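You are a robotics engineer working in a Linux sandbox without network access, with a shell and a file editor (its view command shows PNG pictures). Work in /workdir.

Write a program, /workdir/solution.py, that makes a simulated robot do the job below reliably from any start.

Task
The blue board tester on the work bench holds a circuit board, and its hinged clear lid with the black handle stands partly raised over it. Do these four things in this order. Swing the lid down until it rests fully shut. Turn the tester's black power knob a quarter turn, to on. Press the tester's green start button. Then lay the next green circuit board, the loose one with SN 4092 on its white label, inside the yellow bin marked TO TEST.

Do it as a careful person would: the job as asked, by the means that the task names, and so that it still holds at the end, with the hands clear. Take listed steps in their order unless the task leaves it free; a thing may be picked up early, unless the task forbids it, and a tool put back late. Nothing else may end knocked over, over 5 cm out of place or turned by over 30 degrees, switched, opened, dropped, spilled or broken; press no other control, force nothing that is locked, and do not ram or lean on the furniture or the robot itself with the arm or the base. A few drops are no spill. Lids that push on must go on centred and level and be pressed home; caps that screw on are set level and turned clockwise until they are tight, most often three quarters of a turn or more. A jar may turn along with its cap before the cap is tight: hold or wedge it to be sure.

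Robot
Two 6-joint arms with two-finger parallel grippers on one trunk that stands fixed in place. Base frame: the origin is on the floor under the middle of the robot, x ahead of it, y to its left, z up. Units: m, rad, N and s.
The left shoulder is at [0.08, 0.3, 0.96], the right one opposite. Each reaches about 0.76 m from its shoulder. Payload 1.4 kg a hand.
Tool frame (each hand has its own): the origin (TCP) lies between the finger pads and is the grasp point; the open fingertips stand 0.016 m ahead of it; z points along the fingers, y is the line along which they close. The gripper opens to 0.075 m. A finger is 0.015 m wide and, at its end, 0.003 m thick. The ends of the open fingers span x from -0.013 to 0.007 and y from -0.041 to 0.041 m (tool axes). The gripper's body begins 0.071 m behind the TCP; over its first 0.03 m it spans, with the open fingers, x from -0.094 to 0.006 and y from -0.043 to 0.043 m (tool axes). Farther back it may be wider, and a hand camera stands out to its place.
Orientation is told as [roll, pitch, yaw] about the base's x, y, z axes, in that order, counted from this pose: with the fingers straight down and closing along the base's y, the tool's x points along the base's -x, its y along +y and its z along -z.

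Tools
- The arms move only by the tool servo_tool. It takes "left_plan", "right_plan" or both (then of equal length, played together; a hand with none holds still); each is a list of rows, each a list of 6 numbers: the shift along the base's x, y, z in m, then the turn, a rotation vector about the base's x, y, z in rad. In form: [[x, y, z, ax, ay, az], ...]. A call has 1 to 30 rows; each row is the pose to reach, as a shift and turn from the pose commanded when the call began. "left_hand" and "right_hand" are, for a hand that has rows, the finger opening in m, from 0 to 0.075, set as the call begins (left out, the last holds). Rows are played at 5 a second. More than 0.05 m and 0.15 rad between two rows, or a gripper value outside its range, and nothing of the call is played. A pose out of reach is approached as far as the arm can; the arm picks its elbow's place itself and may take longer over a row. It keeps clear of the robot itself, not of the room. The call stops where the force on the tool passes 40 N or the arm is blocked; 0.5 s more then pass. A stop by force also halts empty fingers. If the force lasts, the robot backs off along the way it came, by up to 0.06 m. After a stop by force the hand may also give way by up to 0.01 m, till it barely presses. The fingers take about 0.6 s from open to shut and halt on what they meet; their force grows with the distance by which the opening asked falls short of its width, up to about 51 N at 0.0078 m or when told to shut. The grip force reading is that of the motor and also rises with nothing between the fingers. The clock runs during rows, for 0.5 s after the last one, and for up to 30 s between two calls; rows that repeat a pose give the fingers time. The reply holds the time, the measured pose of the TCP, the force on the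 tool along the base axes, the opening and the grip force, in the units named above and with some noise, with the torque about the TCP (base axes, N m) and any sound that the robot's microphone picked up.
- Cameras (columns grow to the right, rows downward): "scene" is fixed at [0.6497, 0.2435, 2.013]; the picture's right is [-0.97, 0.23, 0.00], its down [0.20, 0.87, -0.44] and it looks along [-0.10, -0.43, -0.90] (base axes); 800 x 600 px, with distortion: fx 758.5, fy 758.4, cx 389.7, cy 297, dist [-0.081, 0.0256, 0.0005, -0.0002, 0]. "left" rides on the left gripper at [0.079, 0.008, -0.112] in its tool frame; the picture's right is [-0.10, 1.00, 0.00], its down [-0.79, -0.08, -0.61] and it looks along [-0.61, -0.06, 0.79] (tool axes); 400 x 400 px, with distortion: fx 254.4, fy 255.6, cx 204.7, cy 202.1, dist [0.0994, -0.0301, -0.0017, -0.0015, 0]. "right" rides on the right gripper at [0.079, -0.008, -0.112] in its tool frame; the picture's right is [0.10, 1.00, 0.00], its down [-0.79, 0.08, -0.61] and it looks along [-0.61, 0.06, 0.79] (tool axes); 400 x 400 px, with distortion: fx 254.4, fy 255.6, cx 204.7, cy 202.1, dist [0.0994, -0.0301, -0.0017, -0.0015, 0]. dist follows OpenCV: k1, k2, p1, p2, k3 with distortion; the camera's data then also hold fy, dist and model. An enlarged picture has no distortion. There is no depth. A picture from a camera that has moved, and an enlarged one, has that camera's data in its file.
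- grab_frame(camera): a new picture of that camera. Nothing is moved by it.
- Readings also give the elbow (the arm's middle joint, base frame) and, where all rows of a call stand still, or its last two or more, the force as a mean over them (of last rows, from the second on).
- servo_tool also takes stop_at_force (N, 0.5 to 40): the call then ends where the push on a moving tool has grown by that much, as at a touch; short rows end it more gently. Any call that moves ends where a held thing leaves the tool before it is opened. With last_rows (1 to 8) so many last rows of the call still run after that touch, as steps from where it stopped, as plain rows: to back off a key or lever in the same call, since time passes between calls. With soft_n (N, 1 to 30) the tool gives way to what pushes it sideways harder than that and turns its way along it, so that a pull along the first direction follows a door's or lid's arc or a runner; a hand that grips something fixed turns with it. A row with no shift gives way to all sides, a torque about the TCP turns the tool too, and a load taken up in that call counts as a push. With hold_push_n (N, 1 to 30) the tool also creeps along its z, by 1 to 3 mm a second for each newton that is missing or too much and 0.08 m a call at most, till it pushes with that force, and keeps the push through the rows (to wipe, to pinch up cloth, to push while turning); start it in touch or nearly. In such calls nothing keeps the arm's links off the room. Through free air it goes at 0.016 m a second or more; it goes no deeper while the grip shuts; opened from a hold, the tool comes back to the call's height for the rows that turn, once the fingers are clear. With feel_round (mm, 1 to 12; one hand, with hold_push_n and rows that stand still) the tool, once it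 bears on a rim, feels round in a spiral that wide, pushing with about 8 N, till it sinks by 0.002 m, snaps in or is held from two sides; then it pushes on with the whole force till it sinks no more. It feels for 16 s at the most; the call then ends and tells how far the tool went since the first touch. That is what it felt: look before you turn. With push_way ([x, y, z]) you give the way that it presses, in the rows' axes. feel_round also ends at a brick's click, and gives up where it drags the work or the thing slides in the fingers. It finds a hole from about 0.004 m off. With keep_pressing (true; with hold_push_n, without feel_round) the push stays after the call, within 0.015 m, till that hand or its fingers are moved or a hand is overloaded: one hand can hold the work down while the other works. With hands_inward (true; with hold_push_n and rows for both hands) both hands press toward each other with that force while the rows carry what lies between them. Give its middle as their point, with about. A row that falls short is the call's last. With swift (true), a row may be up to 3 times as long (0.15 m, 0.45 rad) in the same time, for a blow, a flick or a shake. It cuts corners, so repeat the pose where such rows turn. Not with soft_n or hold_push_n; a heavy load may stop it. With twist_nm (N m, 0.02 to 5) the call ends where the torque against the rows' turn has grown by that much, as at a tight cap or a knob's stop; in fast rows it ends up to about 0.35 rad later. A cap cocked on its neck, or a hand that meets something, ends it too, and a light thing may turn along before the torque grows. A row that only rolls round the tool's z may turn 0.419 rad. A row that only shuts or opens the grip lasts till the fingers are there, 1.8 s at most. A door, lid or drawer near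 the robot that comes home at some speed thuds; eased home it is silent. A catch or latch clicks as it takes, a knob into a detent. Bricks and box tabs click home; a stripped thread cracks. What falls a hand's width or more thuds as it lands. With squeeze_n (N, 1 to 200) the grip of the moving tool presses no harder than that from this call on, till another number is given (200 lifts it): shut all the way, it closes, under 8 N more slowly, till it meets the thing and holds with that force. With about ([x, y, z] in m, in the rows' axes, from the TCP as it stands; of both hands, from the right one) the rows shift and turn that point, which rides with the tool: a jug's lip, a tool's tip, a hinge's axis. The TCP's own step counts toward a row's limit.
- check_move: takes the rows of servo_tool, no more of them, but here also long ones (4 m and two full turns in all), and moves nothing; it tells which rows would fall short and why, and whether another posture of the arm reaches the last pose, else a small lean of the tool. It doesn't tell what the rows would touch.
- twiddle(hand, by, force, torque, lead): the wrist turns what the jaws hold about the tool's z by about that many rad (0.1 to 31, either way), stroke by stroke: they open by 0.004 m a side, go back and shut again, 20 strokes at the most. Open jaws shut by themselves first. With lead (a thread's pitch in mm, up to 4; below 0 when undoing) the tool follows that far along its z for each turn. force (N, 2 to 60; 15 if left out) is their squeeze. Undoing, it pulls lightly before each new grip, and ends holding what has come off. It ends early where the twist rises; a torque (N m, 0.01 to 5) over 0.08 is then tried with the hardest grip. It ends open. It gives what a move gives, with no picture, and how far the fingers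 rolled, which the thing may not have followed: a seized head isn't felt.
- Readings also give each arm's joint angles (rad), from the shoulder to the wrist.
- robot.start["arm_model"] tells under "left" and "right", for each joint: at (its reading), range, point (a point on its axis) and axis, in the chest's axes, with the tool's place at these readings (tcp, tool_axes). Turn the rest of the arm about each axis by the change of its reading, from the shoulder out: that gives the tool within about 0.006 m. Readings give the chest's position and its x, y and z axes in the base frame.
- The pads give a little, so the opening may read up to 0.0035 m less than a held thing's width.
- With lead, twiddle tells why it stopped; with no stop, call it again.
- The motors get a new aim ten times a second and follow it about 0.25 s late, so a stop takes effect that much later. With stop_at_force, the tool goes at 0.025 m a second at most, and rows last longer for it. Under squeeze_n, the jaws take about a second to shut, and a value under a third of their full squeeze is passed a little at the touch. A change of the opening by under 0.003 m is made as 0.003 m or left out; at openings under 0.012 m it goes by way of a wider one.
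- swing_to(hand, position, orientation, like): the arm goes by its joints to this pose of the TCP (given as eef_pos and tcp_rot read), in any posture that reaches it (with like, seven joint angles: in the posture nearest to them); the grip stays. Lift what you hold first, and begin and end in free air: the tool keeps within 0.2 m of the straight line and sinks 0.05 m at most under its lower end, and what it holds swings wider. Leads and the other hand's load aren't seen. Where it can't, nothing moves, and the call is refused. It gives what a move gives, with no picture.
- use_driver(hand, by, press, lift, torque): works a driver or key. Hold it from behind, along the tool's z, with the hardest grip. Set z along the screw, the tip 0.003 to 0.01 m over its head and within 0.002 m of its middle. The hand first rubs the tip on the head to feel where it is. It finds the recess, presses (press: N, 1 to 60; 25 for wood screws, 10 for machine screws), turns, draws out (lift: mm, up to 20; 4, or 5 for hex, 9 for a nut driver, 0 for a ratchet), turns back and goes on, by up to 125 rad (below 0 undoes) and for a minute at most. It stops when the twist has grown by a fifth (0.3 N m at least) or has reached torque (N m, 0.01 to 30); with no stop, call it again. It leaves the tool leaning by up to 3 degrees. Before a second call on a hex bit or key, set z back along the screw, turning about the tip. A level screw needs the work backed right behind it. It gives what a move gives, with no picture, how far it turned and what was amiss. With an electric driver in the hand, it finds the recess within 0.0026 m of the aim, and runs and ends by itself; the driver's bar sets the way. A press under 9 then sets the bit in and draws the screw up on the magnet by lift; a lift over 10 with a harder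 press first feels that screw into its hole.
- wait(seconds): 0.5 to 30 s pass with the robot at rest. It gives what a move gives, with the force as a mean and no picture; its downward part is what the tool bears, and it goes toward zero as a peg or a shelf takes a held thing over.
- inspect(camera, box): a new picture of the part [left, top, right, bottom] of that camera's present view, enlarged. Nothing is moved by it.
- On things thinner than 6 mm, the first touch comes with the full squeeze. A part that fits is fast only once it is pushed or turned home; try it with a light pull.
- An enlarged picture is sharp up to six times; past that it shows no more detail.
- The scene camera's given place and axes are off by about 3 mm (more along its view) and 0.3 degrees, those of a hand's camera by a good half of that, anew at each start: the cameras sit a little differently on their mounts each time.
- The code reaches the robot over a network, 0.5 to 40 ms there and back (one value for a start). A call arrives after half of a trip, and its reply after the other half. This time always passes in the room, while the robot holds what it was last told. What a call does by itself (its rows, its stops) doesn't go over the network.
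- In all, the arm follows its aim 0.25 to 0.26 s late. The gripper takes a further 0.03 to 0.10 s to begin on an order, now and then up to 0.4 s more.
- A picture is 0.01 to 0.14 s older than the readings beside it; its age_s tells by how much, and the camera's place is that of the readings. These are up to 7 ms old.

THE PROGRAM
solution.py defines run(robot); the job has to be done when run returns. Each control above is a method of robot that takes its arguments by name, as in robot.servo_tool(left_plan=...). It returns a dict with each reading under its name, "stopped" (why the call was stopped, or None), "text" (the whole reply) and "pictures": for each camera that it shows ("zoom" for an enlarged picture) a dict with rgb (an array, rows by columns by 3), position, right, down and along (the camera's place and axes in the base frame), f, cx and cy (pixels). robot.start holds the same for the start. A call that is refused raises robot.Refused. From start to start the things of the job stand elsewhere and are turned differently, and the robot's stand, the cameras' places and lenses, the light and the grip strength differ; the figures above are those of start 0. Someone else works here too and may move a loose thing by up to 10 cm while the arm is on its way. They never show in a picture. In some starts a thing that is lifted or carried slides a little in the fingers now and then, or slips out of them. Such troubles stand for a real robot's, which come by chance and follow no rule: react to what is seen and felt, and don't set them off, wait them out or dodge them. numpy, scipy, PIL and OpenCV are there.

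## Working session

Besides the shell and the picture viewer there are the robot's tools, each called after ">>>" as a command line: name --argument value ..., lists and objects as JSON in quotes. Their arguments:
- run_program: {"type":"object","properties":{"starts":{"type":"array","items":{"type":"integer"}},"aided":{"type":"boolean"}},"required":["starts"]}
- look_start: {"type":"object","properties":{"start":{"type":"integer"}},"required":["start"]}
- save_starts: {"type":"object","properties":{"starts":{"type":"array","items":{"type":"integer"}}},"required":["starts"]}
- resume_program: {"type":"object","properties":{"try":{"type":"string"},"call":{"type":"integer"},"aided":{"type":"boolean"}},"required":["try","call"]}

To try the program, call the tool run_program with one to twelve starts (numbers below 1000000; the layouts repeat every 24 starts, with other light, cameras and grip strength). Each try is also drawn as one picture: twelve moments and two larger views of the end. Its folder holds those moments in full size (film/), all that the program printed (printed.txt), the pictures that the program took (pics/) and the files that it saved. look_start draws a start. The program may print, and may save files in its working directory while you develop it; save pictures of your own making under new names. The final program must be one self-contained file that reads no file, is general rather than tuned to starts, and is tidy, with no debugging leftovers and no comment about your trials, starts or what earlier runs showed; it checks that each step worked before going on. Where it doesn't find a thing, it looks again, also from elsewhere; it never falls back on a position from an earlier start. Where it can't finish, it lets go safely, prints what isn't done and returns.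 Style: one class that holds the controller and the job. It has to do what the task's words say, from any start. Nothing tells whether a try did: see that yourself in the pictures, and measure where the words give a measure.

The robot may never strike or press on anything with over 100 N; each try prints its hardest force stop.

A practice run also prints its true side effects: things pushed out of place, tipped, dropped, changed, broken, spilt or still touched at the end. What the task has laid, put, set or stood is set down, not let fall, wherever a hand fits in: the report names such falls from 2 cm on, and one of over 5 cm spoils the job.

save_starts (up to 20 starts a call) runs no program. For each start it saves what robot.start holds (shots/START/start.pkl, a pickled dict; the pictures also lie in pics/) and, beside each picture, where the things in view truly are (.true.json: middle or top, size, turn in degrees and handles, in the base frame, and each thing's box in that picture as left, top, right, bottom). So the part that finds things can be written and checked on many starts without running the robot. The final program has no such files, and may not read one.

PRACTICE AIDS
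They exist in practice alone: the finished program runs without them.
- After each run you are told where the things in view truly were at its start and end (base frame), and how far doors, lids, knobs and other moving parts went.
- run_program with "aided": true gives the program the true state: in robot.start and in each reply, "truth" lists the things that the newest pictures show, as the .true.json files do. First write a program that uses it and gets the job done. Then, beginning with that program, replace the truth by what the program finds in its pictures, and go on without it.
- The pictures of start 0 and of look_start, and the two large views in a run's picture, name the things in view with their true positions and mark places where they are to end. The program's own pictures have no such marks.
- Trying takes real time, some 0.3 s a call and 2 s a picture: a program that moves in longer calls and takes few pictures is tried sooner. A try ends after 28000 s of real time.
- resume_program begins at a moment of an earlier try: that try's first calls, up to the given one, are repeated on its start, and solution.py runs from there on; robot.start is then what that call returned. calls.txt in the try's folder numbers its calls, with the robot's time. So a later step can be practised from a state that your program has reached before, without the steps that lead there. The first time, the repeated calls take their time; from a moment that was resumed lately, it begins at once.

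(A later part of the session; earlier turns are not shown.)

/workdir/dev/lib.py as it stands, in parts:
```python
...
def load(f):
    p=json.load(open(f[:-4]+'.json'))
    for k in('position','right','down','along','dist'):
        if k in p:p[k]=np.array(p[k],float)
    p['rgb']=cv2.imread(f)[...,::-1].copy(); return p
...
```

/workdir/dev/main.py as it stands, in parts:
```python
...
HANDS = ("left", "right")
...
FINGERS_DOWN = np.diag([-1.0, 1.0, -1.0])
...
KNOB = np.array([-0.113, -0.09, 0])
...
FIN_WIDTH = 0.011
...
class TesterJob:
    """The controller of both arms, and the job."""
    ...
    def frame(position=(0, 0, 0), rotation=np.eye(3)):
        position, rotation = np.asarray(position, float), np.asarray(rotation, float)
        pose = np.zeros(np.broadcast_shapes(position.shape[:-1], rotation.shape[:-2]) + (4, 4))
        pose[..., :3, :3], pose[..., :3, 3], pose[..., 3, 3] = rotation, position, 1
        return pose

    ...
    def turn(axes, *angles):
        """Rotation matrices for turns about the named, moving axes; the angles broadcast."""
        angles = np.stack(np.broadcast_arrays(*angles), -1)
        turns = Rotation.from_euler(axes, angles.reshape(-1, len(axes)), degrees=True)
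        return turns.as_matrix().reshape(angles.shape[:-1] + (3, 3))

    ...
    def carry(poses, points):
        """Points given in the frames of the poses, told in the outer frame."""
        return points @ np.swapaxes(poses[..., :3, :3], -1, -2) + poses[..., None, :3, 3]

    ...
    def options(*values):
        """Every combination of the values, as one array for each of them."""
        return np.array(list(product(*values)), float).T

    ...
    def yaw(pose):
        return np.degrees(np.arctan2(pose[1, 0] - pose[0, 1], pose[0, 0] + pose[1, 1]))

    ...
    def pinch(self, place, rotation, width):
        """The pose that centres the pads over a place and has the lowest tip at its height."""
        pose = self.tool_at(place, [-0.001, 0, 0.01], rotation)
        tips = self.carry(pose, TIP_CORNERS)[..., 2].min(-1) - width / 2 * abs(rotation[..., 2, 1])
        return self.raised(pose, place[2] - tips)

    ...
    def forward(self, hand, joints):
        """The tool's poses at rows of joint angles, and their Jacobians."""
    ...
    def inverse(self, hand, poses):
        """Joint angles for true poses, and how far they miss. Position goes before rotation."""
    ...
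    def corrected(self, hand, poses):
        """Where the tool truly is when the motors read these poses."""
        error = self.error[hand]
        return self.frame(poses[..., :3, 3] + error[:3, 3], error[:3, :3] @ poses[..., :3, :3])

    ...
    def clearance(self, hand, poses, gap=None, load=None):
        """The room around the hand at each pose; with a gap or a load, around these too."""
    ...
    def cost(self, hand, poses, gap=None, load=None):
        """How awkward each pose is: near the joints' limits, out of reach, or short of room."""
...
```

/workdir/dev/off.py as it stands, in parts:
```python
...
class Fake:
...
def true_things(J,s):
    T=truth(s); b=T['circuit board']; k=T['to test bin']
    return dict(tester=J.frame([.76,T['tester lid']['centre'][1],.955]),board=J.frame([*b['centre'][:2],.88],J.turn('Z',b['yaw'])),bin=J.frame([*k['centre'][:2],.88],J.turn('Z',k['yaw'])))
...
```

```bash
cd /workdir; sed -n 780,1070p dev/main.py; cat dev/p4.py; cat dev/p1.py
```

```text
                              -first[:, None] - np.outer(last - first, share))
        paths = self.pinch(KNOB + [0, 0, self.knob_grip], rotations @ FINGERS_DOWN, FIN_WIDTH)
        return self.things["tester"] @ paths, (tilt / 20) ** 2 + abs(first - last) / 60

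    def power_is_on(self):
        self.read_panel()
        return self.knob_angle > 83 and self.display.mean() > 0.03

    def turn_knob(self, attempt):
        hand, _ = self.choose(self.knob_paths, "knob")
        self.grip(hand, 0.028)
        self.stand_by(hand)
        hand, path = self.choose(self.knob_paths, "knob", [hand])
        self.come_down(hand, path[0], (0.05, 0.025))
        self.grip(hand, 0, squeeze=15 + 5 * attempt)
        if abs(self.gap(hand) - FIN_WIDTH) < 0.006:
            joints = self.inverse(hand, path)[0]
            turning = self.follow(hand, joints[:9], pace=0.6)
            self.clicked = False
            for step in joints[9:]:
                turning = turning and not self.clicked and self.follow(hand, step)
        else:                                     # on the knob's skirt, or over its fin
            self.knob_grip += 0.003 * np.sign(self.gap(hand) - FIN_WIDTH)
        self.grip(hand, 0.028)
        self.lift(hand, 0.05)
        self.stand_by(hand)

    def come_down(self, hand, pose, heights):
        """Lower the hand on a pose, checking its aim on the tester at each of the heights."""
        self.transit(hand, self.raised(pose, heights[0] + 0.015))
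        for height in heights:
            self.line(hand, self.raised(pose, height), pace=0.5)
            self.settle(hand, 0.006)
            self.take_bearings(hand, "tester", 0.015)
        self.line(hand, self.raised(pose, 0.01), pace=0.5)
        self.settle(hand)
        self.line(hand, pose, pace=0.4)

    def button_paths(self, hand):
        """Poses of the shut fingertips: clear of the button, just over it, and pushing it home."""
        lean, = self.options(range(20, 61, 5))
        button = self.carry(self.things["tester"], BUTTON[None])[0]
        heading = self.turn("Z", self.bearing(hand, button))
        touch = self.tool_at(button, TIP_CORNERS[0], heading @ self.turn("Y", -lean) @ FINGERS_DOWN)
        return self.raised(touch[:, None], np.array([0.07, 0.003, -0.008])), (lean / 40) ** 2

    def test_has_started(self):
        self.read_panel()
        if self.idle_display is None:
            self.idle_display = self.display
        return self.pressed or (self.display != self.idle_display).mean() > 0.1

    def press_start(self, attempt):
        hand, _ = self.choose(self.button_paths, "button")
        self.grip(hand, 0, squeeze=20)
        self.stand_by(hand)
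        hand, (clear, start, end) = self.choose(self.button_paths, "button", [hand])
        self.come_down(hand, start, (0.06, 0.035))
        self.clicked = False
        for force in 6 + 3 * np.arange(3 + attempt):
            if not self.bear_down(hand, end, force) or self.clicked:
                break
        self.pressed = self.clicked
        self.follow(hand, self.inverse(hand, np.array([start, clear]))[0])
        self.stand_by(hand)

    # --------------------------------------------------------------- the board

    def grasps(self):
        """Tool poses on the board's connector, the widths they close on, and their penalties."""
        heading, lean, tilt = self.options((0, 90, 180, 270), range(-15, 56, 10), (-1, 0, 1))
        width = np.where(heading % 180 == 0, CONNECTOR_SIZE[1], CONNECTOR_SIZE[0])
        rotations = self.turn("ZXY", heading, tilt * np.degrees(0.004 / width), -lean)
        poses = self.pinch(CONNECTOR + [0, 0, 0.0035], rotations @ FINGERS_DOWN, width)
        return poses, width, 1.5 * abs(tilt) + ((lean - 20) / 35) ** 2

    def berths(self):
        """Poses of the board on the floor of the bin, and their penalties."""
        skew, half, x, y, pitch, roll = self.options(
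            (-24, -12, 0, 12, 24, 90), (0, 180), (-0.016, 0, 0.016), (-0.012, 0, 0.012),
            (-10, 0, 10), (-14, 0, 14))
        poses = self.frame(np.c_[x, y, 0 * x], self.turn("ZXY", 90 + skew + half, pitch, roll))
        corners = self.carry(poses, np.c_[BOARD_OUTLINE, np.zeros(len(BOARD_OUTLINE))])
        room = (BIN_SIZE[:2] / 2 - BIN_WALL - abs(corners[..., :2])).min((1, 2))
        poses = self.raised(poses, BIN_FLOOR - corners[..., 2].min(1))
        penalty = 8 * np.maximum(0, 1 - room / 0.025) ** 2 + 2 * (pitch != 0) + 2 * (roll != 0)
        usable = (room > 0.008) & (pitch * roll == 0)
        return self.things["bin"] @ poses[usable], penalty[usable]

    def reach_cost(self, hand, boards, grasps, widths):
        """The cost of coming down on each of the board's poses with each of the grasps."""
        costs = np.zeros((len(boards), len(grasps)))
        for width in np.unique(widths):
            poses = boards[:, None] @ grasps[widths == width]
            cost = self.cost(hand, poses, width + OPENING)
            fit = cost < UNFIT
            if fit.any():
                above = self.raised(poses[fit][:, None], np.array([0.035, CARRY_HEIGHT]))
                cost[fit] = np.maximum(cost[fit], self.cost(hand, above, width + OPENING).max(1))
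            costs[:, widths == width] = cost
        return costs

    def route_costs(self, hand, boards):
        """The cost of taking the board from each pose with each grasp, and on into the bin."""
        grasps, widths, penalty = self.grasps()
        berths, berth_penalty = self.berths()
        costs = self.reach_cost(hand, boards, grasps, widths) + penalty
        fit = (costs < UNFIT).any(0)
        onward = self.reach_cost(hand, berths, grasps[fit], widths[fit]) + berth_penalty[:, None]
        costs[costs >= UNFIT] += 2 * UNFIT
        costs[:, fit] += np.minimum(onward.min(0), 1.5 * UNFIT)
        return costs

    def lookout(self, hand, pose):
        """A pose over a grasp, drawn back along the camera's axis as far as there is room."""
        back, height = self.options((0.06, 0.03, 0), (0.065, 0.085, 0.11))
        poses = self.raised(pose @ self.frame(np.outer(back, [0.5, 0, -0.85])), height)
        return poses[np.argmin(self.cost(hand, poses, self.gap(hand)) + 30 * (height - back))]

    def pick_up(self, attempt):
        """Take the board by its connector. Gives the hand that holds it, or None."""
        grasps, widths, _ = self.grasps()
        board = self.things["board"]
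        costs = np.array([self.route_costs(hand, board[None])[0] for hand in HANDS])
        if costs.min() >= 3 * UNFIT:
            raise RuntimeError("the board can't be reached where it lies")
        costs += attempt * self.random.random(costs.shape)     # a retry may take another grasp
        side, index = np.unravel_index(costs.argmin(), costs.shape)
        hand, pose, width = HANDS[side], board @ grasps[index], widths[index]
        self.make_way(hand)
        self.grip(hand, width + OPENING)
        self.transit(hand, self.lookout(hand, pose))
        error = self.error[hand]
        if not self.close_in(hand, pose, width):
            self.error[hand] = error
            self.grip(hand, width + OPENING)
            self.line(hand, self.raised(pose, CARRY_HEIGHT + 0.02))
            return None
        self.load[hand], self.width, self.taken_at = np.linalg.inv(grasps[index]), width, pose
        self.line(hand, self.raised(pose, CARRY_HEIGHT), pace=0.6)
        return hand

    def close_in(self, hand, pose, width):
        """Come down on the connector and grip it. False if the board isn't where it was seen."""
        if not self.take_bearings(hand, "board", 0.025):
            return False
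        for height in (0.065, 0.03):
            self.line(hand, self.raised(pose, height))
        if not self.take_bearings(hand, "board", 0.01):
            return False
        self.line(hand, self.raised(pose, 0.014), pace=0.5)
        self.settle(hand)
        self.line(hand, pose, pace=0.4)
        self.grip(hand, 0, squeeze=25)
        return abs(self.gap(hand) - width) < 0.007

    def still_holds(self, hand):
        """Whether the board is still between the fingers; if so, see how it lies in them."""
        if self.load[hand] is None:
            return False
        tool = self.tool(hand)
        doubt = np.array([0.08, 0.08, 0.08, 0.004, 0.004, 0.004])
        pose, seen, matched = self.refine(self.snap(hand), self.models["board"],
                                          tool @ self.load[hand], tool[:3, 3], doubt)
        if seen > 0.25 and matched > 0.6:
            self.load[hand] = np.linalg.inv(tool) @ pose
        return True

    def bin_has_moved(self, hand):
        """Whether a camera shows a patch of yellow beside the place where the bin stood."""
        steps = np.arange(-0.2, 0.2, 0.005)
        ground = self.carry(self.things["bin"], self.options(steps, steps, [0]).T)
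        ground = ground[self.on_open_bench(ground)]
        for view in (self.snap("scene"), self.snap(hand)):
            eye = view["camera"][:3, 3]
            rise = np.linspace(0, BIN_SIZE[2], 8)[:, None, None] / (eye[2] - self.bench)
            beside = ground[~self.in_bin(ground + rise * (eye - ground), 0.015).any(0)]
            if (self.sample(view, YELLOW, self.project(view, beside)) > 1).sum() > 30:
                return True
        return False

    def rest_pose(self, hand):
        """The tool pose that lays the held board in the bin, or else where it can be taken anew."""
        grasp, width = np.linalg.inv(self.load[hand])[None], np.array([self.width])
        berths, penalty = self.berths()
        costs = self.reach_cost(hand, berths, grasp, width)[:, 0] + penalty
        if costs.min() < 1.5 * UNFIT:
            return berths[costs.argmin()] @ grasp[0]
        x, y, yaw = self.options((-0.34, -0.28), np.arange(-0.3, 0.31, 0.1), range(0, 360, 30))
        places = np.c_[x + self.things["tester"][0, 3], y, np.full(len(x), self.bench)]
        spots = self.frame(places, self.turn("Z", yaw))
        spots = spots[np.linalg.norm((places - self.things["bin"][:3, 3]), axis=1) > 0.18]
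        costs = self.reach_cost(hand, spots, grasp, width)[:, 0]
        spots, costs = spots[np.argsort(costs)[:40]], np.sort(costs)[:40]
        costs += np.min([self.route_costs(other, spots).min(1) for other in HANDS], 0)
        return spots[costs.argmin()] @ grasp[0]

    def put_down(self, hand):
        """Carry the board to its place and let go once it rests there, unless it slips first."""
        start = self.goal(hand)
        for _ in range(5):
            if not self.still_holds(hand):
                return
            pose = self.rest_pose(hand)
            self.transit(hand, self.raised(pose, CARRY_HEIGHT))
            if self.bin_has_moved(hand):
                self.transit(hand, start)
                if not self.spot("bin"):
                    raise RuntimeError("the bin has been moved out of sight")
                continue
            if not self.still_holds(hand):
                return
            pose = self.rest_pose(hand)
            self.transit(hand, self.raised(pose, CARRY_HEIGHT - 0.005))
            self.settle(hand, 0.004)
            self.line(hand, self.raised(pose, -0.01), pace=0.4)
            if (self.tool(hand) - pose)[2, 3] < 0.015:
                self.let_go(hand)
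                return
            self.line(hand, self.raised(pose, CARRY_HEIGHT))
        raise RuntimeError("the board can't be set down in the bin")

    def let_go(self, hand):
        self.grip(hand, self.width + 0.014)
        self.load[hand] = None
        self.lift(hand, CARRY_HEIGHT + 0.015)

    def board_is_in_bin(self):
        self.find("bin")
        self.find("board")
        corners = np.c_[BOARD_OUTLINE, np.zeros(len(BOARD_OUTLINE))]
        return self.in_bin(self.carry(self.things["board"], corners)).all()

    def move_board(self, attempt):
        hand = self.pick_up(attempt)
        if hand:
            self.put_down(hand)

    # ----------------------------------------------------------------- the job

    def look_around(self, _):
        for hand in HANDS:
            self.lift(hand, max(0.0, self.bench + 0.11 - self.goal(hand)[2, 3]))
        self.find("tester")
        self.find("bin")

    def withdraw(self):
        """Put back what is held, let go, and draw the hands back."""
        for hand in HANDS:
            with suppress(RuntimeError, self.robot.Refused):
                if self.load[hand] is not None:
                    self.transit(hand, self.raised(self.taken_at, CARRY_HEIGHT))
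                    self.line(hand, self.raised(self.taken_at, -0.005), pace=0.4)
                    self.let_go(hand)
                elif not self.parked[hand]:
                    self.grip(hand, min(self.gap(hand) + 0.012, 0.075))
                    self.lift(hand, 0.05)
                self.park(hand)

    def achieve(self, action, is_done, tries):
        """Repeat an action until it is seen to have worked. False if it never is."""
        for attempt in range(tries + 1):
            try:
                if is_done():
                    return True
                if attempt < tries:
                    action(attempt)
            except (RuntimeError, self.robot.Refused) as trouble:
                print(f"Trouble: {trouble}.")
                self.withdraw()
        return False

    def run(self):
        steps = [("find the tester and the bin", self.look_around, lambda: "bin" in self.things, 2),
                 ("shut the lid", self.shut_lid, self.lid_is_shut, 4),
                 ("turn the power knob on", self.turn_knob, self.power_is_on, 5),
                 ("press the start button", self.press_start, self.test_has_started, 3),
                 ("lay the board in the bin", self.move_board, self.board_is_in_bin, 6)]
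        while steps and self.achieve(*steps[0][1:]):
            steps.pop(0)
        if steps:
            self.withdraw()
            print("Not done: " + "; ".join(step[0] for step in steps) + ".")


def run(robot):
    TesterJob(robot).run()
from off import *
import re
F=pickle.load(open('../runs/021_start5532/fit_06.pkl','rb'))
J=TesterJob(Fake(12)); J.things=F['things']
e=[l for l in open('../runs/021_start5532/log.txt') if 'ERROR' in l][-1]; a,b=[np.array(x.split(),float) for x in re.findall(r'\[(.*?)\]',e)]
o=J.options((40, 47, 54), (-10, 5, 20, 35), (0, 10, 20, 27, 31, 35))
for nm,err in(('zero',np.eye(4)),('measured',J.frame(a/1e3,Rotation.from_rotvec(np.radians(b)).as_matrix()))):
  for h in HANDS:
    J.error[h]=err; p,pen=J.knob_paths(h); c=J.cost(h,p); t=c.max(1)+pen; i=t.argmin(); q,m=J.inverse(h,p[i])
    print(nm,h,'%.1f'%t[i],o[:,i],c[i],(m*1e3).round(1).max(),'elbow %.2f'%q[:,2].min(),'room',(J.clearance(h,p[i])*1e3).round().min())
from off import *
for s in (3,0,2,11,1,5,7,4):
    J=TesterJob(Fake(s)); J.things=true_things(J,s); J.lid_angle=35; t0=time.time(); out=f'{s:2d} {J.things["tester"][1,3]:.2f}'
    for hand in HANDS: J.error[hand][2,3]=-.006
    for nm,f in(('lid',J.lid_paths),('knob',J.knob_paths),('btn',J.button_paths)):
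        best=[]
        for h in HANDS:
            p,pen=f(h); c=J.cost(h,p).max(1)+pen; best.append((c.min(),h,c.argmin(),p[c.argmin()]))
        c,h,i,p=min(best,key=lambda b:b[0]); 
        o=dict(lid=J.options((95, 100, 105, 110), (70, 80, 90), (-35, 0, 35),(24,18,12)),knob=J.options((40, 47, 54), (-10, 5, 20, 35), (0, 10, 20, 27, 31, 35)),btn=J.options(range(20, 61, 5)))[nm][:,i]
        q=J.inverse(h,p)[0]
        out+=f' | {nm} {h[0]} {c:.1f} {o.astype(int)} elbow {q[:,2].min():.2f}'; J.lid_angle=0
    print(out,'%.1fs'%(time.time()-t0))
```

```bash
cd /workdir/dev; cat off.py; cat ed.py; cat build.sh; python3 p4.py; python3 - <<'E'
import pickle,numpy as np
s=pickle.load(open('../shots/12/start.pkl','rb'))
print(np.round(s['arm_model']['left']['range'],2)); print(np.round(s['arm_model']['left']['point'],3)); print(np.round(s['arm_model']['left']['axis'],2));print(s['arm_model']['left']['at'], s['arm_model']['left']['tcp'])
E
```

```text
import sys,pickle,time,numpy as np,cv2,importlib
sys.path.insert(0,'/workdir/dev')
from lib import load,truth
import main
from main import *
np.set_printoptions(precision=1,suppress=True,linewidth=170,floatmode='fixed')
class Fake:
    Refused=Exception
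    def __init__(s,n): s.start=pickle.load(open(f'/workdir/shots/{n%24}/start.pkl','rb'))
def true_things(J,s):
    T=truth(s); b=T['circuit board']; k=T['to test bin']
    return dict(tester=J.frame([.76,T['tester lid']['centre'][1],.955]),board=J.frame([*b['centre'][:2],.88],J.turn('Z',b['yaw'])),bin=J.frame([*k['centre'][:2],.88],J.turn('Z',k['yaw'])))
def draw(J,rgb,view,model,pose,k=2,im=None,col=(0,0,255)):
    if im is None:
        im=rgb[...,::-1].copy(); im[view['mask']>0,0]=120; im=cv2.resize(im,None,fx=k,fy=k,interpolation=cv2.INTER_CUBIC)
    for u in J.outline(view,model,pose)[1]:
        if np.isfinite(u).all(): cv2.circle(im,tuple((((u+.5)*k-.5)*16).astype(int).tolist()),20,col,-1,cv2.LINE_AA,4)
    return im
def review(J,v):
    p=dict(rgb=v['rgb'],position=v['camera'][:3,3],right=v['camera'][:3,0],down=v['camera'][:3,1],along=v['camera'][:3,2],f=v['focal'][0],fy=v['focal'][1],cx=v['centre'][0],cy=v['centre'][1],dist=v['lens'])
    w=J.view(p); w['mask']=v['mask']; w['hand']=v['hand']; w['rgb']=v['rgb']; return w
class Ed:
    def __init__(s,f='/workdir/dev/main.py'): s.f=f; s.s=open(f).read()
    def sub(s,a,b):
        assert s.s.count(a)==1,(s.s.count(a),a); s.s=s.s.replace(a,b)
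    def between(s,a,b,new):
        assert s.s.count(a)==1,(s.s.count(a),a); i=s.s.index(a); j=s.s.index(b,i) if b else len(s.s); s.s=s.s[:i]+new+s.s[j:]
    def save(s): open(s.f,'w').write(s.s)
cd /workdir; cat dev/main.py dev/hook.py > solution.py; python3 -c "import ast;ast.parse(open('solution.py').read())"
zero left 4.7 [54.0 35.0 35.0] [0.1 0.1 0.2 0.2 0.2 0.1 0.1 0.0 0.0 0.0 0.0 0.1 0.3 1.4] 0.0 elbow 0.48 room 21.0
zero right 95.0 [54.0 35.0 27.0] [16.1 22.7 29.4 35.9 42.3 49.0 56.2 64.7 68.2 71.3 75.1 80.4 86.4 92.9] 59.2 elbow 0.35 room 15.0
measured left 15.1 [54.0 20.0 31.0] [ 0.3  0.8  2.6  5.2  7.3  8.7  9.4  9.6  9.5  9.5  9.8 10.7 11.0 12.1] 6.7 elbow 0.35 room 26.0
measured right 280.0 [54.0 35.0 31.0] [ 27.4 211.8 238.4 259.6 277.3  59.6  65.7  67.8  70.0  72.8  76.6  81.8  88.0  94.5] 183.5 elbow 0.35 room 18.0
[[-2.58  3.02]
 [-1.54  2.06]
 [ 0.    0.  ]
 [ 0.03  3.05]
 [-1.54  1.54]
 [ 0.03  3.11]
 [-2.06  2.06]]
[[ 0.06   0.3   -0.041]
 [ 0.08   0.296  0.   ]
 [ 0.08   0.296  0.   ]
 [ 0.114  0.29   0.262]
 [ 0.343  0.245  0.165]
 [ 0.382  0.238  0.091]
 [ 0.343  0.245  0.056]]
[[ 0.    0.   -1.  ]
 [ 0.19  0.98  0.  ]
 [ 0.    0.    0.  ]
 [ 0.19  0.98  0.  ]
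 [ 0.19  0.98  0.  ]
 [ 0.98 -0.19  0.  ]
 [-0.    0.01  1.  ]]
[0.19059, 0.13317, 0.0, 2.07136, 0.93515, 1.56451, 0.19042] [0.2991, 0.2443, -0.0754]
```

```bash
cd /workdir; grep -n "ERROR" runs/021_start5532/log.txt | cut -c1-200; cat runs/021_start5532/printed.txt | tail; cat dev/hook.py
```

```text
11:  22.1   ERROR True [-9.8 -9.2  6.1] [-0.6 -1.4  1.0]
21:  43.6   ERROR True [-11.1 -10.9   6.5] [-0.6 -1.3  0.6]
Trouble: the knob is out of reach.
Trouble: the knob is out of reach.
Trouble: the knob is out of reach.
Trouble: the knob is out of reach.
Trouble: the knob is out of reach.
Not done: turn the power knob on; press the start button; lay the board in the bin.
sim 50 s real 110 s


# ===== development hook =====
import pickle, time
np.set_printoptions(precision=1, suppress=True, linewidth=200, floatmode='fixed')
class Dev(TesterJob):
    def __init__(s, robot):
        s.f = open('log.txt', 'w'); s.k = 0; s.T = {}; s.t0 = time.time()
        super().__init__(robot)
    def log(s, *a): print('%6.1f' % s.now['time'], *a, file=s.f, flush=True)
    def state(s):
        for t in s.now.get('truth') or []:
            if t['name'] == 'circuit board' and t['centre'][0] > .64 and t['centre'][2] > .9: continue
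            s.T[t['name']] = t
        g = lambda n, k='now': s.T.get(n, {}).get(k)
        return (g('tester lid'), g('tester power switch'), g('green start button'), g('circuit board', 'centre'), g('circuit board', 'yaw'), g('circuit board', 'tilt')) if s.T else ''
    def play(s, hand, commands, **kw):
        r = super().play(hand, commands, **kw); import sys
        fr = sys._getframe(1); who = []
        while fr and len(who) < 3:
            if fr.f_code.co_name not in ('follow',): who.append(fr.f_code.co_name)
            fr = fr.f_back
        t = s.tool(hand); g = s.goal(hand)
        s.log(hand[0], '/'.join(who[:2]), 'n', len(commands), 'p', t[:3, 3] * 1e3, 'err', (t - g)[:3, 3] * 1e3, 'r%.1f' % np.degrees(Rotation.from_matrix(t[:3, :3] @ g[:3, :3].T).magnitude()),
              'F', np.array(s.now[hand + '_contact_force']).round().astype(int), 'gap %.1f' % (s.gap(hand) * 1e3), s.now.get('heard') or '', s.now['stopped'] or '', [k for k in s.now if 'out of reach' in k] or '', s.state())
        return r
    def view(s, picture, hand=None):
        v = super().view(picture, hand); v['rgb'] = picture['rgb']; return v
    def show(s, view, model, pose, tag):
        k = 2 if view['hand'] else 1
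        im = view['rgb'][..., ::-1].copy(); im[view['mask'] > 0, 0] = 120; im = cv2.resize(im, None, fx=k, fy=k, interpolation=cv2.INTER_CUBIC)
        for u in s.outline(view, model, pose)[1]:
            if np.isfinite(u).all(): cv2.circle(im, tuple((((u + .5) * k - .5) * 16).astype(int).tolist()), 24, (0, 0, 255), -1, cv2.LINE_AA, 4)
        s.k += 1; cv2.imwrite('fit_%02d_%s.jpg' % (s.k, tag), im)
    def refine(s, view, model, guess, pivot, doubt):
        p, seen, m = super().refine(view, model, guess, pivot, doubt); name = [k for k, v in s.models.items() if v is model][0]
        s.show(view, model, p, name); D = p @ np.linalg.inv(guess)
        pickle.dump(dict(view={k: v for k, v in view.items() if k != 'channels'}, name=name, guess=guess, pivot=pivot, doubt=doubt, pose=p, things=s.things), open('fit_%02d.pkl' % s.k, 'wb'))
        s.log('  FIT', s.k, name, view['hand'], 'seen %.2f m %.2f' % (seen, m), 'd', (s.carry(D, pivot[None])[0] - pivot) * 1e3, np.degrees(Rotation.from_matrix(D[:3, :3]).as_rotvec()), 'at', p[:3, 3] * 1e3, '%.1f' % s.yaw(p))
        return p, seen, m
    def best_angle(s, views, name, angles, poses, spans):
        a = super().best_angle(views, name, angles, poses, spans)
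        sc = sum(s.contrast(v, s.models[name], poses, sp) for v in views for sp in spans); s.show(views[0], s.models[name], poses.reshape(-1,4,4)[sc.argmax()], name)
        s.log('  ANGLE', s.k, name, a, 'score %.2f' % sc.max()); return a
    def take_bearings(s, hand, name, leeway):
        r = super().take_bearings(hand, name, leeway); e = s.error[hand]
        s.log('  ERROR', r, e[:3, 3] * 1e3, np.degrees(Rotation.from_matrix(e[:3, :3]).as_rotvec())); return r
    def read_panel(s):
        super().read_panel(); s.log('  DISPLAY %.2f' % s.display.mean(), '' if s.idle_display is None else 'changed %.2f' % (s.display != s.idle_display).mean())
    def settle(s, hand, tolerance=0.003):
        super().settle(hand, tolerance); s.log('  SLACK', (s.slack[hand] * 1e3).round().astype(int).tolist())
    def bin_has_moved(s, hand):
        r = super().bin_has_moved(hand); s.log('  BINMOVED', r); return r
def run(robot):
    d = Dev(robot); d.run(); print('sim %.0f s real %.0f s' % (d.now['time'], time.time() - d.t0))
```

```bash
cd /workdir/dev; cat > p5.py <<'E'
from off import *
import itertools,sys
def mk(firsts,lasts,tilts,offs):
    def knob_paths(self, hand):
        first, last, tilt, off = self.options(firsts,lasts,tilts,offs)
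        angles = np.linspace(self.knob_angle, 104, 14)
        share = np.clip(angles / 90, 0, 1)
        rotations = self.turn("ZXY", -angles, np.outer(tilt, np.sin(share * np.pi / 2)),
                              -first[:, None] - np.outer(last - first, share))
        paths = self.pinch(KNOB + [0, 0, self.knob_grip], rotations @ FINGERS_DOWN, FIN_WIDTH)
        paths[...,:3,3]-= off[:,None,None]*self.turn("Z",-angles)[:,:,0]
        return self.things["tester"] @ paths, (tilt / 20) ** 2 + abs(first - last) / 60 + off*200
    return knob_paths
V=dict(old=((40, 47, 54), (-10, 5, 20, 35), (0, 10, 20, 27, 31, 35),(0,)),
       wide=((40, 47, 54), (-10, 5, 20, 35,43,50), (0, 10, 20, 27, 31, 35, 39),(0,)),
       off=((40, 47, 54), (-10, 5, 20, 35,43,50), (0, 10, 20, 27, 31, 35),(0,0.005)))
for s in (3,0,2,11,1,5,7,4):
    J=TesterJob(Fake(s)); J.things=true_things(J,s); y=J.things["tester"][1,3]
    for nm,v in V.items():
        out=f'{s:2d} {y:5.2f} {nm:5s}'; o=J.options(*v)
        for ex in (0,-.008,-.016):
            best=[]
            for h in HANDS:
                sh=J.chains[h]['points'][0]; w=J.carry(J.things['tester'],KNOB[None])[0]-sh; w[2]=0; w/=np.linalg.norm(w)
                J.error[h]=J.frame(ex*w+[0,0,-.004])
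                p,pen=mk(*v)(J,h); c=J.cost(h,p).max(1)+pen; best.append((c.min(),h,c.argmin(),p[c.argmin()]))
            c,h,i,p=min(best,key=lambda b:b[0]); q,m=J.inverse(h,p)
            out+=f' | {h[0]} {c:4.1f} {(o[:,i]*[1,1,1,1000]).astype(int)} miss {m.max()*1e3:.1f} room {J.clearance(h,p).min()*1e3:.0f}'
        print(out)
E
python3 p5.py
```

```text
 3 -0.25 old   | r  3.8 [47 20 35  0] miss 0.0 room 47 | r  4.0 [47 20 35  0] miss 0.0 room 47 | r  4.3 [47 20 35  0] miss 0.0 room 47
 3 -0.25 wide  | r  3.8 [47 20 35  0] miss 0.0 room 47 | r  4.0 [47 20 35  0] miss 0.0 room 47 | r  4.3 [47 20 35  0] miss 0.0 room 47
 3 -0.25 off   | r  3.8 [47 20 35  0] miss 0.0 room 47 | r  4.0 [47 20 35  0] miss 0.0 room 47 | r  4.3 [47 20 35  0] miss 0.0 room 47
 0 -0.20 old   | r  3.8 [54  5 31  0] miss 0.0 room 24 | r  4.3 [54  5 35  0] miss 0.0 room 24 | r  4.8 [54  5 35  0] miss 0.0 room 24
 0 -0.20 wide  | r  3.8 [54  5 31  0] miss 0.0 room 24 | r  4.3 [54  5 35  0] miss 0.0 room 24 | r  4.8 [54  5 35  0] miss 0.0 room 24
 0 -0.20 off   | r  3.8 [54  5 31  0] miss 0.0 room 24 | r  4.3 [54  5 35  0] miss 0.0 room 24 | r  4.8 [54  5 35  0] miss 0.0 room 24
 2 -0.15 old   | r  4.2 [54  5 31  0] miss 0.0 room 25 | r  4.6 [54  5 35  0] miss 0.0 room 25 | r  5.1 [54  5 35  0] miss 0.0 room 25
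 2 -0.15 wide  | r  4.2 [54  5 31  0] miss 0.0 room 25 | r  4.6 [54  5 35  0] miss 0.0 room 25 | r  5.1 [54  5 35  0] miss 0.0 room 25
 2 -0.15 off   | r  4.2 [54  5 31  0] miss 0.0 room 25 | r  4.6 [54  5 35  0] miss 0.0 room 25 | r  5.1 [54  5 35  0] miss 0.0 room 25
11 -0.10 old   | r  5.5 [54  5 35  0] miss 0.0 room 21 | r  5.6 [54  5 35  0] miss 0.0 room 21 | r  7.4 [54  5 35  0] miss 1.0 room 21
11 -0.10 wide  | r  5.5 [54  5 35  0] miss 0.0 room 21 | r  5.6 [54  5 35  0] miss 0.0 room 21 | r  6.1 [54  5 39  0] miss 0.0 room 21
11 -0.10 off   | r  5.5 [54  5 35  0] miss 0.0 room 21 | r  5.6 [54  5 35  0] miss 0.0 room 21 | r  7.4 [54  5 35  0] miss 1.0 room 21
 1  0.15 old   | l  5.7 [54 35 35  0] miss 0.1 room 21 | l  8.1 [54 35 35  0] miss 1.8 room 21 | l 10.8 [54 35 35  0] miss 3.5 room 21
 1  0.15 wide  | l  4.4 [54 35 39  0] miss 0.0 room 24 | l  4.8 [54 35 39  0] miss 0.0 room 24 | l  5.9 [54 35 39  0] miss 0.0 room 24
 1  0.15 off   | l  5.7 [54 35 35  0] miss 0.1 room 21 | l  8.1 [54 35 35  0] miss 1.8 room 21 | l 10.8 [54 35 35  0] miss 3.5 room 21
 5  0.15 old   | l  5.8 [54 35 35  0] miss 0.2 room 21 | l  8.3 [54 35 35  0] miss 1.9 room 21 | l 10.9 [54 35 35  0] miss 3.6 room 21
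 5  0.15 wide  | l  4.4 [54 35 39  0] miss 0.0 room 24 | l  4.8 [54 35 39  0] miss 0.0 room 24 | l  6.0 [54 35 39  0] miss 0.0 room 24
 5  0.15 off   | l  5.8 [54 35 35  0] miss 0.2 room 21 | l  8.3 [54 35 35  0] miss 1.9 room 21 | l 10.9 [54 35 35  0] miss 3.6 room 21
 7 -0.20 old   | r  3.8 [54  5 31  0] miss 0.0 room 52 | r  4.3 [54  5 35  0] miss 0.0 room 52 | r  4.8 [54  5 35  0] miss 0.0 room 52
 7 -0.20 wide  | r  3.8 [54  5 31  0] miss 0.0 room 52 | r  4.3 [54  5 35  0] miss 0.0 room 52 | r  4.8 [54  5 35  0] miss 0.0 room 52
 7 -0.20 off   | r  3.8 [54  5 31  0] miss 0.0 room 52 | r  4.3 [54  5 35  0] miss 0.0 room 52 | r  4.8 [54  5 35  0] miss 0.0 room 52
 4  0.15 old   | l  5.7 [54 35 35  0] miss 0.1 room 21 | l  8.1 [54 35 35  0] miss 1.8 room 21 | l 10.8 [54 35 35  0] miss 3.5 room 21
 4  0.15 wide  | l  4.4 [54 35 39  0] miss 0.0 room 21 | l  4.8 [54 35 39  0] miss 0.0 room 21 | l  5.9 [54 35 39  0] miss 0.0 room 21
 4  0.15 off   | l  5.7 [54 35 35  0] miss 0.1 room 21 | l  8.1 [54 35 35  0] miss 1.8 room 21 | l 10.8 [54 35 35  0] miss 3.5 room 21
```

```bash
cd /workdir/dev; cut -c1-210 ../runs/021_start5532/log.txt | sed -n 1,40p; python3 - <<'E'
from off import *
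F=pickle.load(open('../runs/021_start5532/fit_06.pkl','rb'))
for k,v in F['things'].items(): print(k,v[:3,3]*1e3,TesterJob.yaw(v))
J=TesterJob(Fake(12)); print(true_things(J,12)['tester'][:3,3]); print(J.now['chest position'],J.now['chest axes'])
for s in range(24):
    J=TesterJob(Fake(s)); print(s,np.array(J.now['chest position'])*1e3, true_things(J,s)['tester'][1,3].round(3),end=' ; ')
E
```

```text
   2.4 l line/lift n 9 p [299.4 247.4 992.3] err [0.0 0.6 2.3] r0.5 F [ 1  0 -2] gap 75.1    (35.0, 0.0, -0.0, [0.372, -0.02, 0.887], -87.0, 0)
   4.7 r line/lift n 9 p [ 299.0 -246.6  992.2] err [-1.4 -0.5  2.2] r0.1 F [-1  0 -2] gap 75.1    (35.0, 0.0, -0.0, [0.372, -0.02, 0.887], -87.0, 0)
   8.4 l transit/park n 16 p [ 214.4  482.1 1018.0] err [ 0.0 -1.8 -0.9] r0.4 F [1 0 2] gap 75.1    (35.0, 0.0, -0.0, [0.372, -0.02, 0.887], -87.0, 0)
  12.9 r transit/park n 16 p [ 214.1 -483.5 1018.1] err [-0.3  0.4 -0.8] r0.6 F [4 0 1] gap 75.1    (35.0, 0.0, -0.0, [0.372, -0.02, 0.887], -87.0, 0)
  13.6   FIT 1 tester None seen 1.00 m 0.92 d [ 2.7  1.3 -0.0] [-0.1  0.0  0.1] at [756.1 142.2 955.0] 0.1
  13.6   FIT 2 bin None seen 1.00 m 0.95 d [ 2.3 -0.5 -2.1] [ 0.0  0.0 -0.5] at [521.1 -67.5 877.8] -88.8
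  13.6   ANGLE 3 lid 34.5 score 0.39
  17.2 l grip/shut_lid n 6 p [ 213.6  482.5 1017.6] err [-0.8 -1.4 -1.3] r0.3 F [1 0 1] gap 0.0    (35.0, 0.0, -0.0, [0.372, -0.02, 0.887], -87.0, 0)
  22.1 l transit/stand_by n 22 p [ 490.8  201.2 1057.6] err [-1.9 -0.7 -7.4] r1.0 F [-1  2  0] gap 0.0    (35.0, 0.0, -0.0, [0.372, -0.02, 0.887], -87.0, 0)
  22.1   FIT 4 tester left seen 1.00 m 0.82 d [ 9.8  9.1 -6.2] [ 0.6  1.4 -1.0] at [762.3 147.9 941.7] -0.9
  22.1   ERROR True [-9.8 -9.2  6.1] [-0.6 -1.4  1.0]
  22.1   ANGLE 5 lid 34.5 score 0.74
  26.2 l transit/shut_lid n 15 p [ 701.8  159.8 1161.8] err [-0.2  0.2  0.7] r0.2 F [-6  2 -1] gap 0.0    (35.0, 0.0, -0.0, [0.372, -0.02, 0.887], -87.0, 0)
  28.1 l line/shut_lid n 7 p [ 769.5  140.8 1172.4] err [-0.2 -0.3  2.8] r0.4 F [-15   4  -4] gap 0.0    (35.0, 0.0, -0.0, [0.372, -0.02, 0.887], -87.0, 0)
  32.4 l shut_lid/achieve n 19 p [ 742.0  139.4 1102.9] err [20.9  0.5 73.7] r19.4 F [2 0 0] gap 0.0    (18.7, 0.0, -0.0, [0.372, -0.02, 0.887], -87.0, 0)
  36.8 l shut_lid/achieve n 19 p [ 724.7  138.4 1043.8] err [ 3.6 -0.5 14.6] r2.7 F [ 9 -2  4] gap 0.0 click   (-0.0, 0.0, -0.0, [0.372, -0.02, 0.887], -87.0, 0)
  38.5 l line/shut_lid n 6 p [ 720.6  138.1 1056.3] err [ 0.6 -1.1 -8.8] r1.1 F [4 0 1] gap 0.0    (-0.0, 0.0, -0.0, [0.372, -0.02, 0.887], -87.0, 0)
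  40.6 l line/shut_lid n 8 p [ 646.3  159.3 1083.7] err [-1.4  0.4 -9.6] r1.0 F [ 1 -1 -1] gap 0.0    (-0.0, 0.0, -0.0, [0.372, -0.02, 0.887], -87.0, 0)
  43.6 l transit/stand_by n 12 p [ 491.2  204.0 1062.5] err [-1.6  2.1 -2.5] r0.7 F [ 3 -1  1] gap 0.0    (-0.0, 0.0, -0.0, [0.372, -0.02, 0.887], -87.0, 0)
  43.6   FIT 6 tester left seen 1.00 m 0.84 d [ 1.3  1.7 -0.4] [ 0.0 -0.1  0.4] at [758.0 145.8 955.1] 0.5
  43.6   ERROR True [-11.1 -10.9   6.5] [-0.6 -1.3  0.6]
  43.6   ANGLE 7 lid 0.0 score 2.03
  43.6   ANGLE 8 handle -0.5 score 1.28
  43.6   ANGLE 9 pointer 2.0 score 2.97
  43.6   DISPLAY 0.00 
  49.5 l transit/park n 22 p [ 214.2  484.5 1022.0] err [-0.2  0.7  3.1] r0.8 F [ 1 -2 -2] gap 0.0    (-0.0, 0.0, -0.0, [0.372, -0.02, 0.887], -87.0, 0)
  50.3   ANGLE 10 pointer 2.0 score 2.97
  50.3   DISPLAY 0.00 
  50.3   ANGLE 11 pointer 2.0 score 2.97
  50.3   DISPLAY 0.00 
  50.3   ANGLE 12 pointer 2.0 score 2.97
  50.3   DISPLAY 0.00 
  50.3   ANGLE 13 pointer 2.0 score 2.97
  50.3   DISPLAY 0.00 
  50.3   ANGLE 14 pointer 2.0 score 2.97
  50.3   DISPLAY 0.00 
tester [756.1 142.2 955.0] 0.06473047460702636
bin [521.1 -67.5 880.0] -88.79566126570255
[0.8 0.1 1.0]
[-0.0, 0.0001, 0.96] [[1.0, 0.0, 0.0], [0.0, 1.0, 0.0], [0.0, 0.0, 1.0]]
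0 [ -0.1  -0.0 960.0] -0.2 ; 1 [  0.2   0.0 960.0] 0.15 ; 2 [  0.1   0.0 960.0] -0.15 ; 3 [ -0.1   0.1 960.1] -0.25 ; 4 [  0.1   0.2 960.1] 0.15 ; 5 [ -0.1   0.0 960.0] 0.15 ; 6 [ -0.0  -0.1 960.1] 0.15 ; 7 [ -0.2  -0.1 960.1] -0.2 ; 8 [ -0.2  -0.0 959.9] -0.25 ; 9 [  0.0   0.1 959.8] -0.15 ; 10 [  0.0  -0.2 960.3] 0.15 ; 11 [  0.1  -0.1 960.1] -0.1 ; 12 [ -0.0   0.1 960.0] 0.15 ; 13 [  0.1  -0.2 960.0] -0.15 ; 14 [  0.1   0.0 959.8] -0.25 ; 15 [ -0.1   0.1 959.9] -0.25 ; 16 [  0.0   0.1 959.9] 0.15 ; 17 [  0.1   0.2 960.0] -0.25 ; 18 [ -0.1  -0.0 959.9] 0.15 ; 19 [ -0.1  -0.0 960.0] -0.1 ; 20 [  0.1   0.1 960.1] -0.1 ; 21 [ -0.0   0.0 960.1] 0.35 ; 22 [ -0.1  -0.1 960.0] -0.25 ; 23 [  0.0   0.0 960.2] -0.1 ; 
```

>>> save_starts --starts '[5532]'

```text
shots/5532: start.pkl, pics/000_scene.true.json, pics/000_right.true.json, pics/000_left.true.json
```

```bash
cd /workdir/dev; python3 - <<'E'
from off import *
import glob
for f in sorted(glob.glob('../shots/*/start.pkl'),key=lambda f:int(f.split('/')[2])):
    s=pickle.load(open(f,'rb')); out=f.split('/')[2]
    for h in HANDS:
        m=s['arm_model'][h]; P=np.array(m['point']); out+=f'  {h[0]} '+str((np.linalg.norm(np.diff(np.vstack([P[[1,3,4,5,6]],m['tcp']]),axis=0),axis=1)*1e3).round(1))
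    print(out)
E
```

```text
0  l [264.0 252.3  83.9  53.0 138.2]  r [264.0 252.3  83.9  53.0 138.2]
1  l [264.0 252.2  83.8  53.0 138.2]  r [264.0 252.2  84.0  52.9 138.3]
2  l [264.0 252.2  83.9  52.9 138.2]  r [264.0 252.2  83.9  53.0 138.2]
3  l [264.0 252.3  83.9  52.9 138.3]  r [264.0 252.2  83.9  52.9 138.2]
4  l [264.0 252.3  83.8  52.9 138.2]  r [264.0 252.3  83.8  53.0 138.2]
5  l [264.0 252.2  83.9  53.0 138.2]  r [264.0 252.3  83.9  53.0 138.2]
6  l [264.0 252.2  83.9  53.0 138.2]  r [264.0 252.3  83.9  53.0 138.2]
7  l [264.0 252.3  83.8  53.0 138.1]  r [264.0 252.2  83.9  52.9 138.2]
8  l [264.0 252.3  83.9  53.0 138.2]  r [264.0 252.2  83.9  52.9 138.2]
9  l [264.0 252.3  83.8  53.0 138.1]  r [264.0 252.1  83.9  52.9 138.2]
10  l [264.0 252.2  83.8  53.0 138.2]  r [264.0 252.2  83.9  53.0 138.3]
11  l [264.0 252.2  83.8  53.0 138.2]  r [264.0 252.2  83.8  53.0 138.2]
12  l [264.0 252.2  83.8  53.0 138.2]  r [264.0 252.2  83.9  53.0 138.2]
13  l [264.0 252.2  83.9  53.0 138.2]  r [264.0 252.3  83.8  53.0 138.2]
14  l [264.0 252.3  83.9  52.9 138.2]  r [264.0 252.3  83.8  53.0 138.1]
15  l [264.0 252.2  83.9  52.9 138.2]  r [264.0 252.2  83.8  53.0 138.2]
16  l [264.0 252.1  83.9  52.9 138.2]  r [264.0 252.3  83.9  53.0 138.2]
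17  l [264.0 252.2  83.9  52.9 138.2]  r [264.0 252.3  83.8  53.0 138.1]
18  l [264.0 252.2  83.9  52.9 138.2]  r [264.0 252.3  83.9  53.0 138.1]
19  l [264.0 252.3  83.9  53.0 138.1]  r [264.0 252.3  83.8  52.9 138.2]
20  l [264.0 252.3  83.9  52.9 138.2]  r [264.0 252.2  83.9  52.9 138.2]
21  l [264.0 252.2  83.9  52.9 138.2]  r [264.0 252.2  83.9  53.0 138.2]
22  l [264.0 252.3  83.9  53.0 138.2]  r [264.0 252.2  83.9  53.0 138.2]
23  l [264.0 252.3  83.9  52.9 138.2]  r [264.0 252.3  83.9  53.0 138.2]
5532  l [264.0 252.3  83.8  53.0 138.2]  r [264.0 252.2  83.8  53.1 138.1]
```

```bash
cd /workdir/dev; cat > p4.py <<'E'
from off import *
import re
class F2(Fake):
    def __init__(s,n): s.start=pickle.load(open(f'/workdir/shots/{n}/start.pkl','rb'))
F=pickle.load(open('../runs/021_start5532/fit_06.pkl','rb'))
J=TesterJob(F2(5532)); J.things=F['things']; J.knob_angle=2
a,b=np.array([-11.1,-10.9,6.5]),np.array([-.6,-1.3,.6])
h='left'
from scipy.optimize import least_squares
for nm,err in(('zero',np.eye(4)),('shift',J.frame(a/1e3)),('measured',J.frame(a/1e3,Rotation.from_rotvec(np.radians(b)).as_matrix()))):
    J.error[h]=err; p,pen=J.knob_paths(h); c=J.cost(h,p); t=c.max(1)+pen; i=t.argmin(); q,m=J.inverse(h,p[i])
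    print(nm,h,'%.1f'%t[i],i,c[i],(m*1e3),'elbow %.2f'%q[:,2].min(),'room',(J.clearance(h,p[i])*1e3).round().min())
    R=J.corrected(h,J.forward(h,q)[0]); print('   pos',np.linalg.norm((R-p[i])[:,:3,3],axis=1)*1e3,'rot',np.degrees(Rotation.from_matrix(R[:,:3,:3]@p[i][:,:3,:3].transpose(0,2,1)).magnitude()))
    print('   q',np.round(q[[0,7,-1]],2).tolist())
    ms=[]
    for k in range(len(q)):
        def f(x):
            r=J.corrected(h,J.forward(h,x[None])[0][0]); return np.r_[(r-p[i,k])[:3,3],.06*Rotation.from_matrix(r[:3,:3]@p[i,k,:3,:3].T).as_rotvec()]
        ch=J.chains[h]; s=least_squares(f,np.clip(q[k],ch['low']+1e-4,ch['high']-1e-4),bounds=(ch['low'],ch['high'])); ms.append(np.linalg.norm(s.fun))
    print('   best',np.array(ms)*1e3)
E
python3 p4.py
```

```text
zero left 4.7 71 [0.1 0.2 0.2 0.2 0.2 0.1 0.0 0.0 0.0 0.0 0.0 0.1 0.3 1.3] [0.0 0.0 0.0 0.0 0.0 0.0 0.0 0.0 0.0 0.0 0.0 0.0 0.0 0.0] elbow 0.48 room 21.0
   pos [0.0 0.0 0.0 0.0 0.0 0.0 0.0 0.0 0.0 0.0 0.0 0.0 0.0 0.0] rot [0.0 0.0 0.0 0.0 0.0 0.0 0.0 0.0 0.0 0.0 0.0 0.0 0.0 0.0]
   q [[0.49, 0.86, 0.82, 0.58, 1.94, 0.27], [0.44, 0.81, 0.91, 0.56, 1.53, -0.74], [0.31, 1.02, 0.48, 0.99, 1.0, -1.51]]
   best [0.0 0.0 0.0 0.0 0.0 0.0 0.0 0.0 0.0 0.0 0.0 0.0 0.0 0.0]
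shift left 6.2 71 [0.1 0.2 0.3 0.3 0.2 0.2 0.1 0.0 0.0 0.0 0.0 0.1 0.5 2.9] [0.0 0.0 0.0 0.0 0.0 0.0 0.0 0.0 0.0 0.0 0.0 0.0 0.0 0.5] elbow 0.35 room 21.0
   pos [0.0 0.0 0.0 0.0 0.0 0.0 0.0 0.0 0.0 0.0 0.0 0.0 0.0 0.1] rot [0.0 0.0 0.0 0.0 0.0 0.0 0.0 0.0 0.0 0.0 0.0 0.0 0.0 0.5]
   q [[0.46, 0.89, 0.8, 0.56, 1.92, 0.25], [0.41, 0.84, 0.88, 0.56, 1.51, -0.75], [0.28, 1.1, 0.35, 1.05, 0.98, -1.53]]
   best [0.0 0.0 0.0 0.0 0.0 0.0 0.0 0.0 0.0 0.0 0.0 0.0 0.0 0.5]
measured left 29.4 47 [ 7.1  7.8  7.7  6.5  4.9  2.6  0.9  0.4  0.2  0.2  0.2  0.4  1.2 26.1] [ 3.4  3.9  3.8  3.0  1.9  0.4  0.0  0.0  0.0  0.0  0.0  0.0  0.0 16.1] elbow 0.35 room 21.0
   pos [26.8 30.3 29.7  0.7 15.5  0.1  0.0  0.0  0.0  0.0  0.0  0.0  0.0  0.7] rot [1.3 1.5 1.4 2.8 0.7 0.4 0.0 0.0 0.0 0.0 0.0 0.0 0.0 1.9]
   q [[0.44, 1.13, 0.35, 0.93, 1.87, 0.26], [0.42, 0.93, 0.67, 0.73, 1.53, -0.76], [0.28, 1.1, 0.35, 1.05, 0.98, -1.53]]
   best [3.3 3.8 3.7 3.0 1.9 0.4 0.0 0.0 0.0 0.0 0.0 0.0 0.0 2.1]
```

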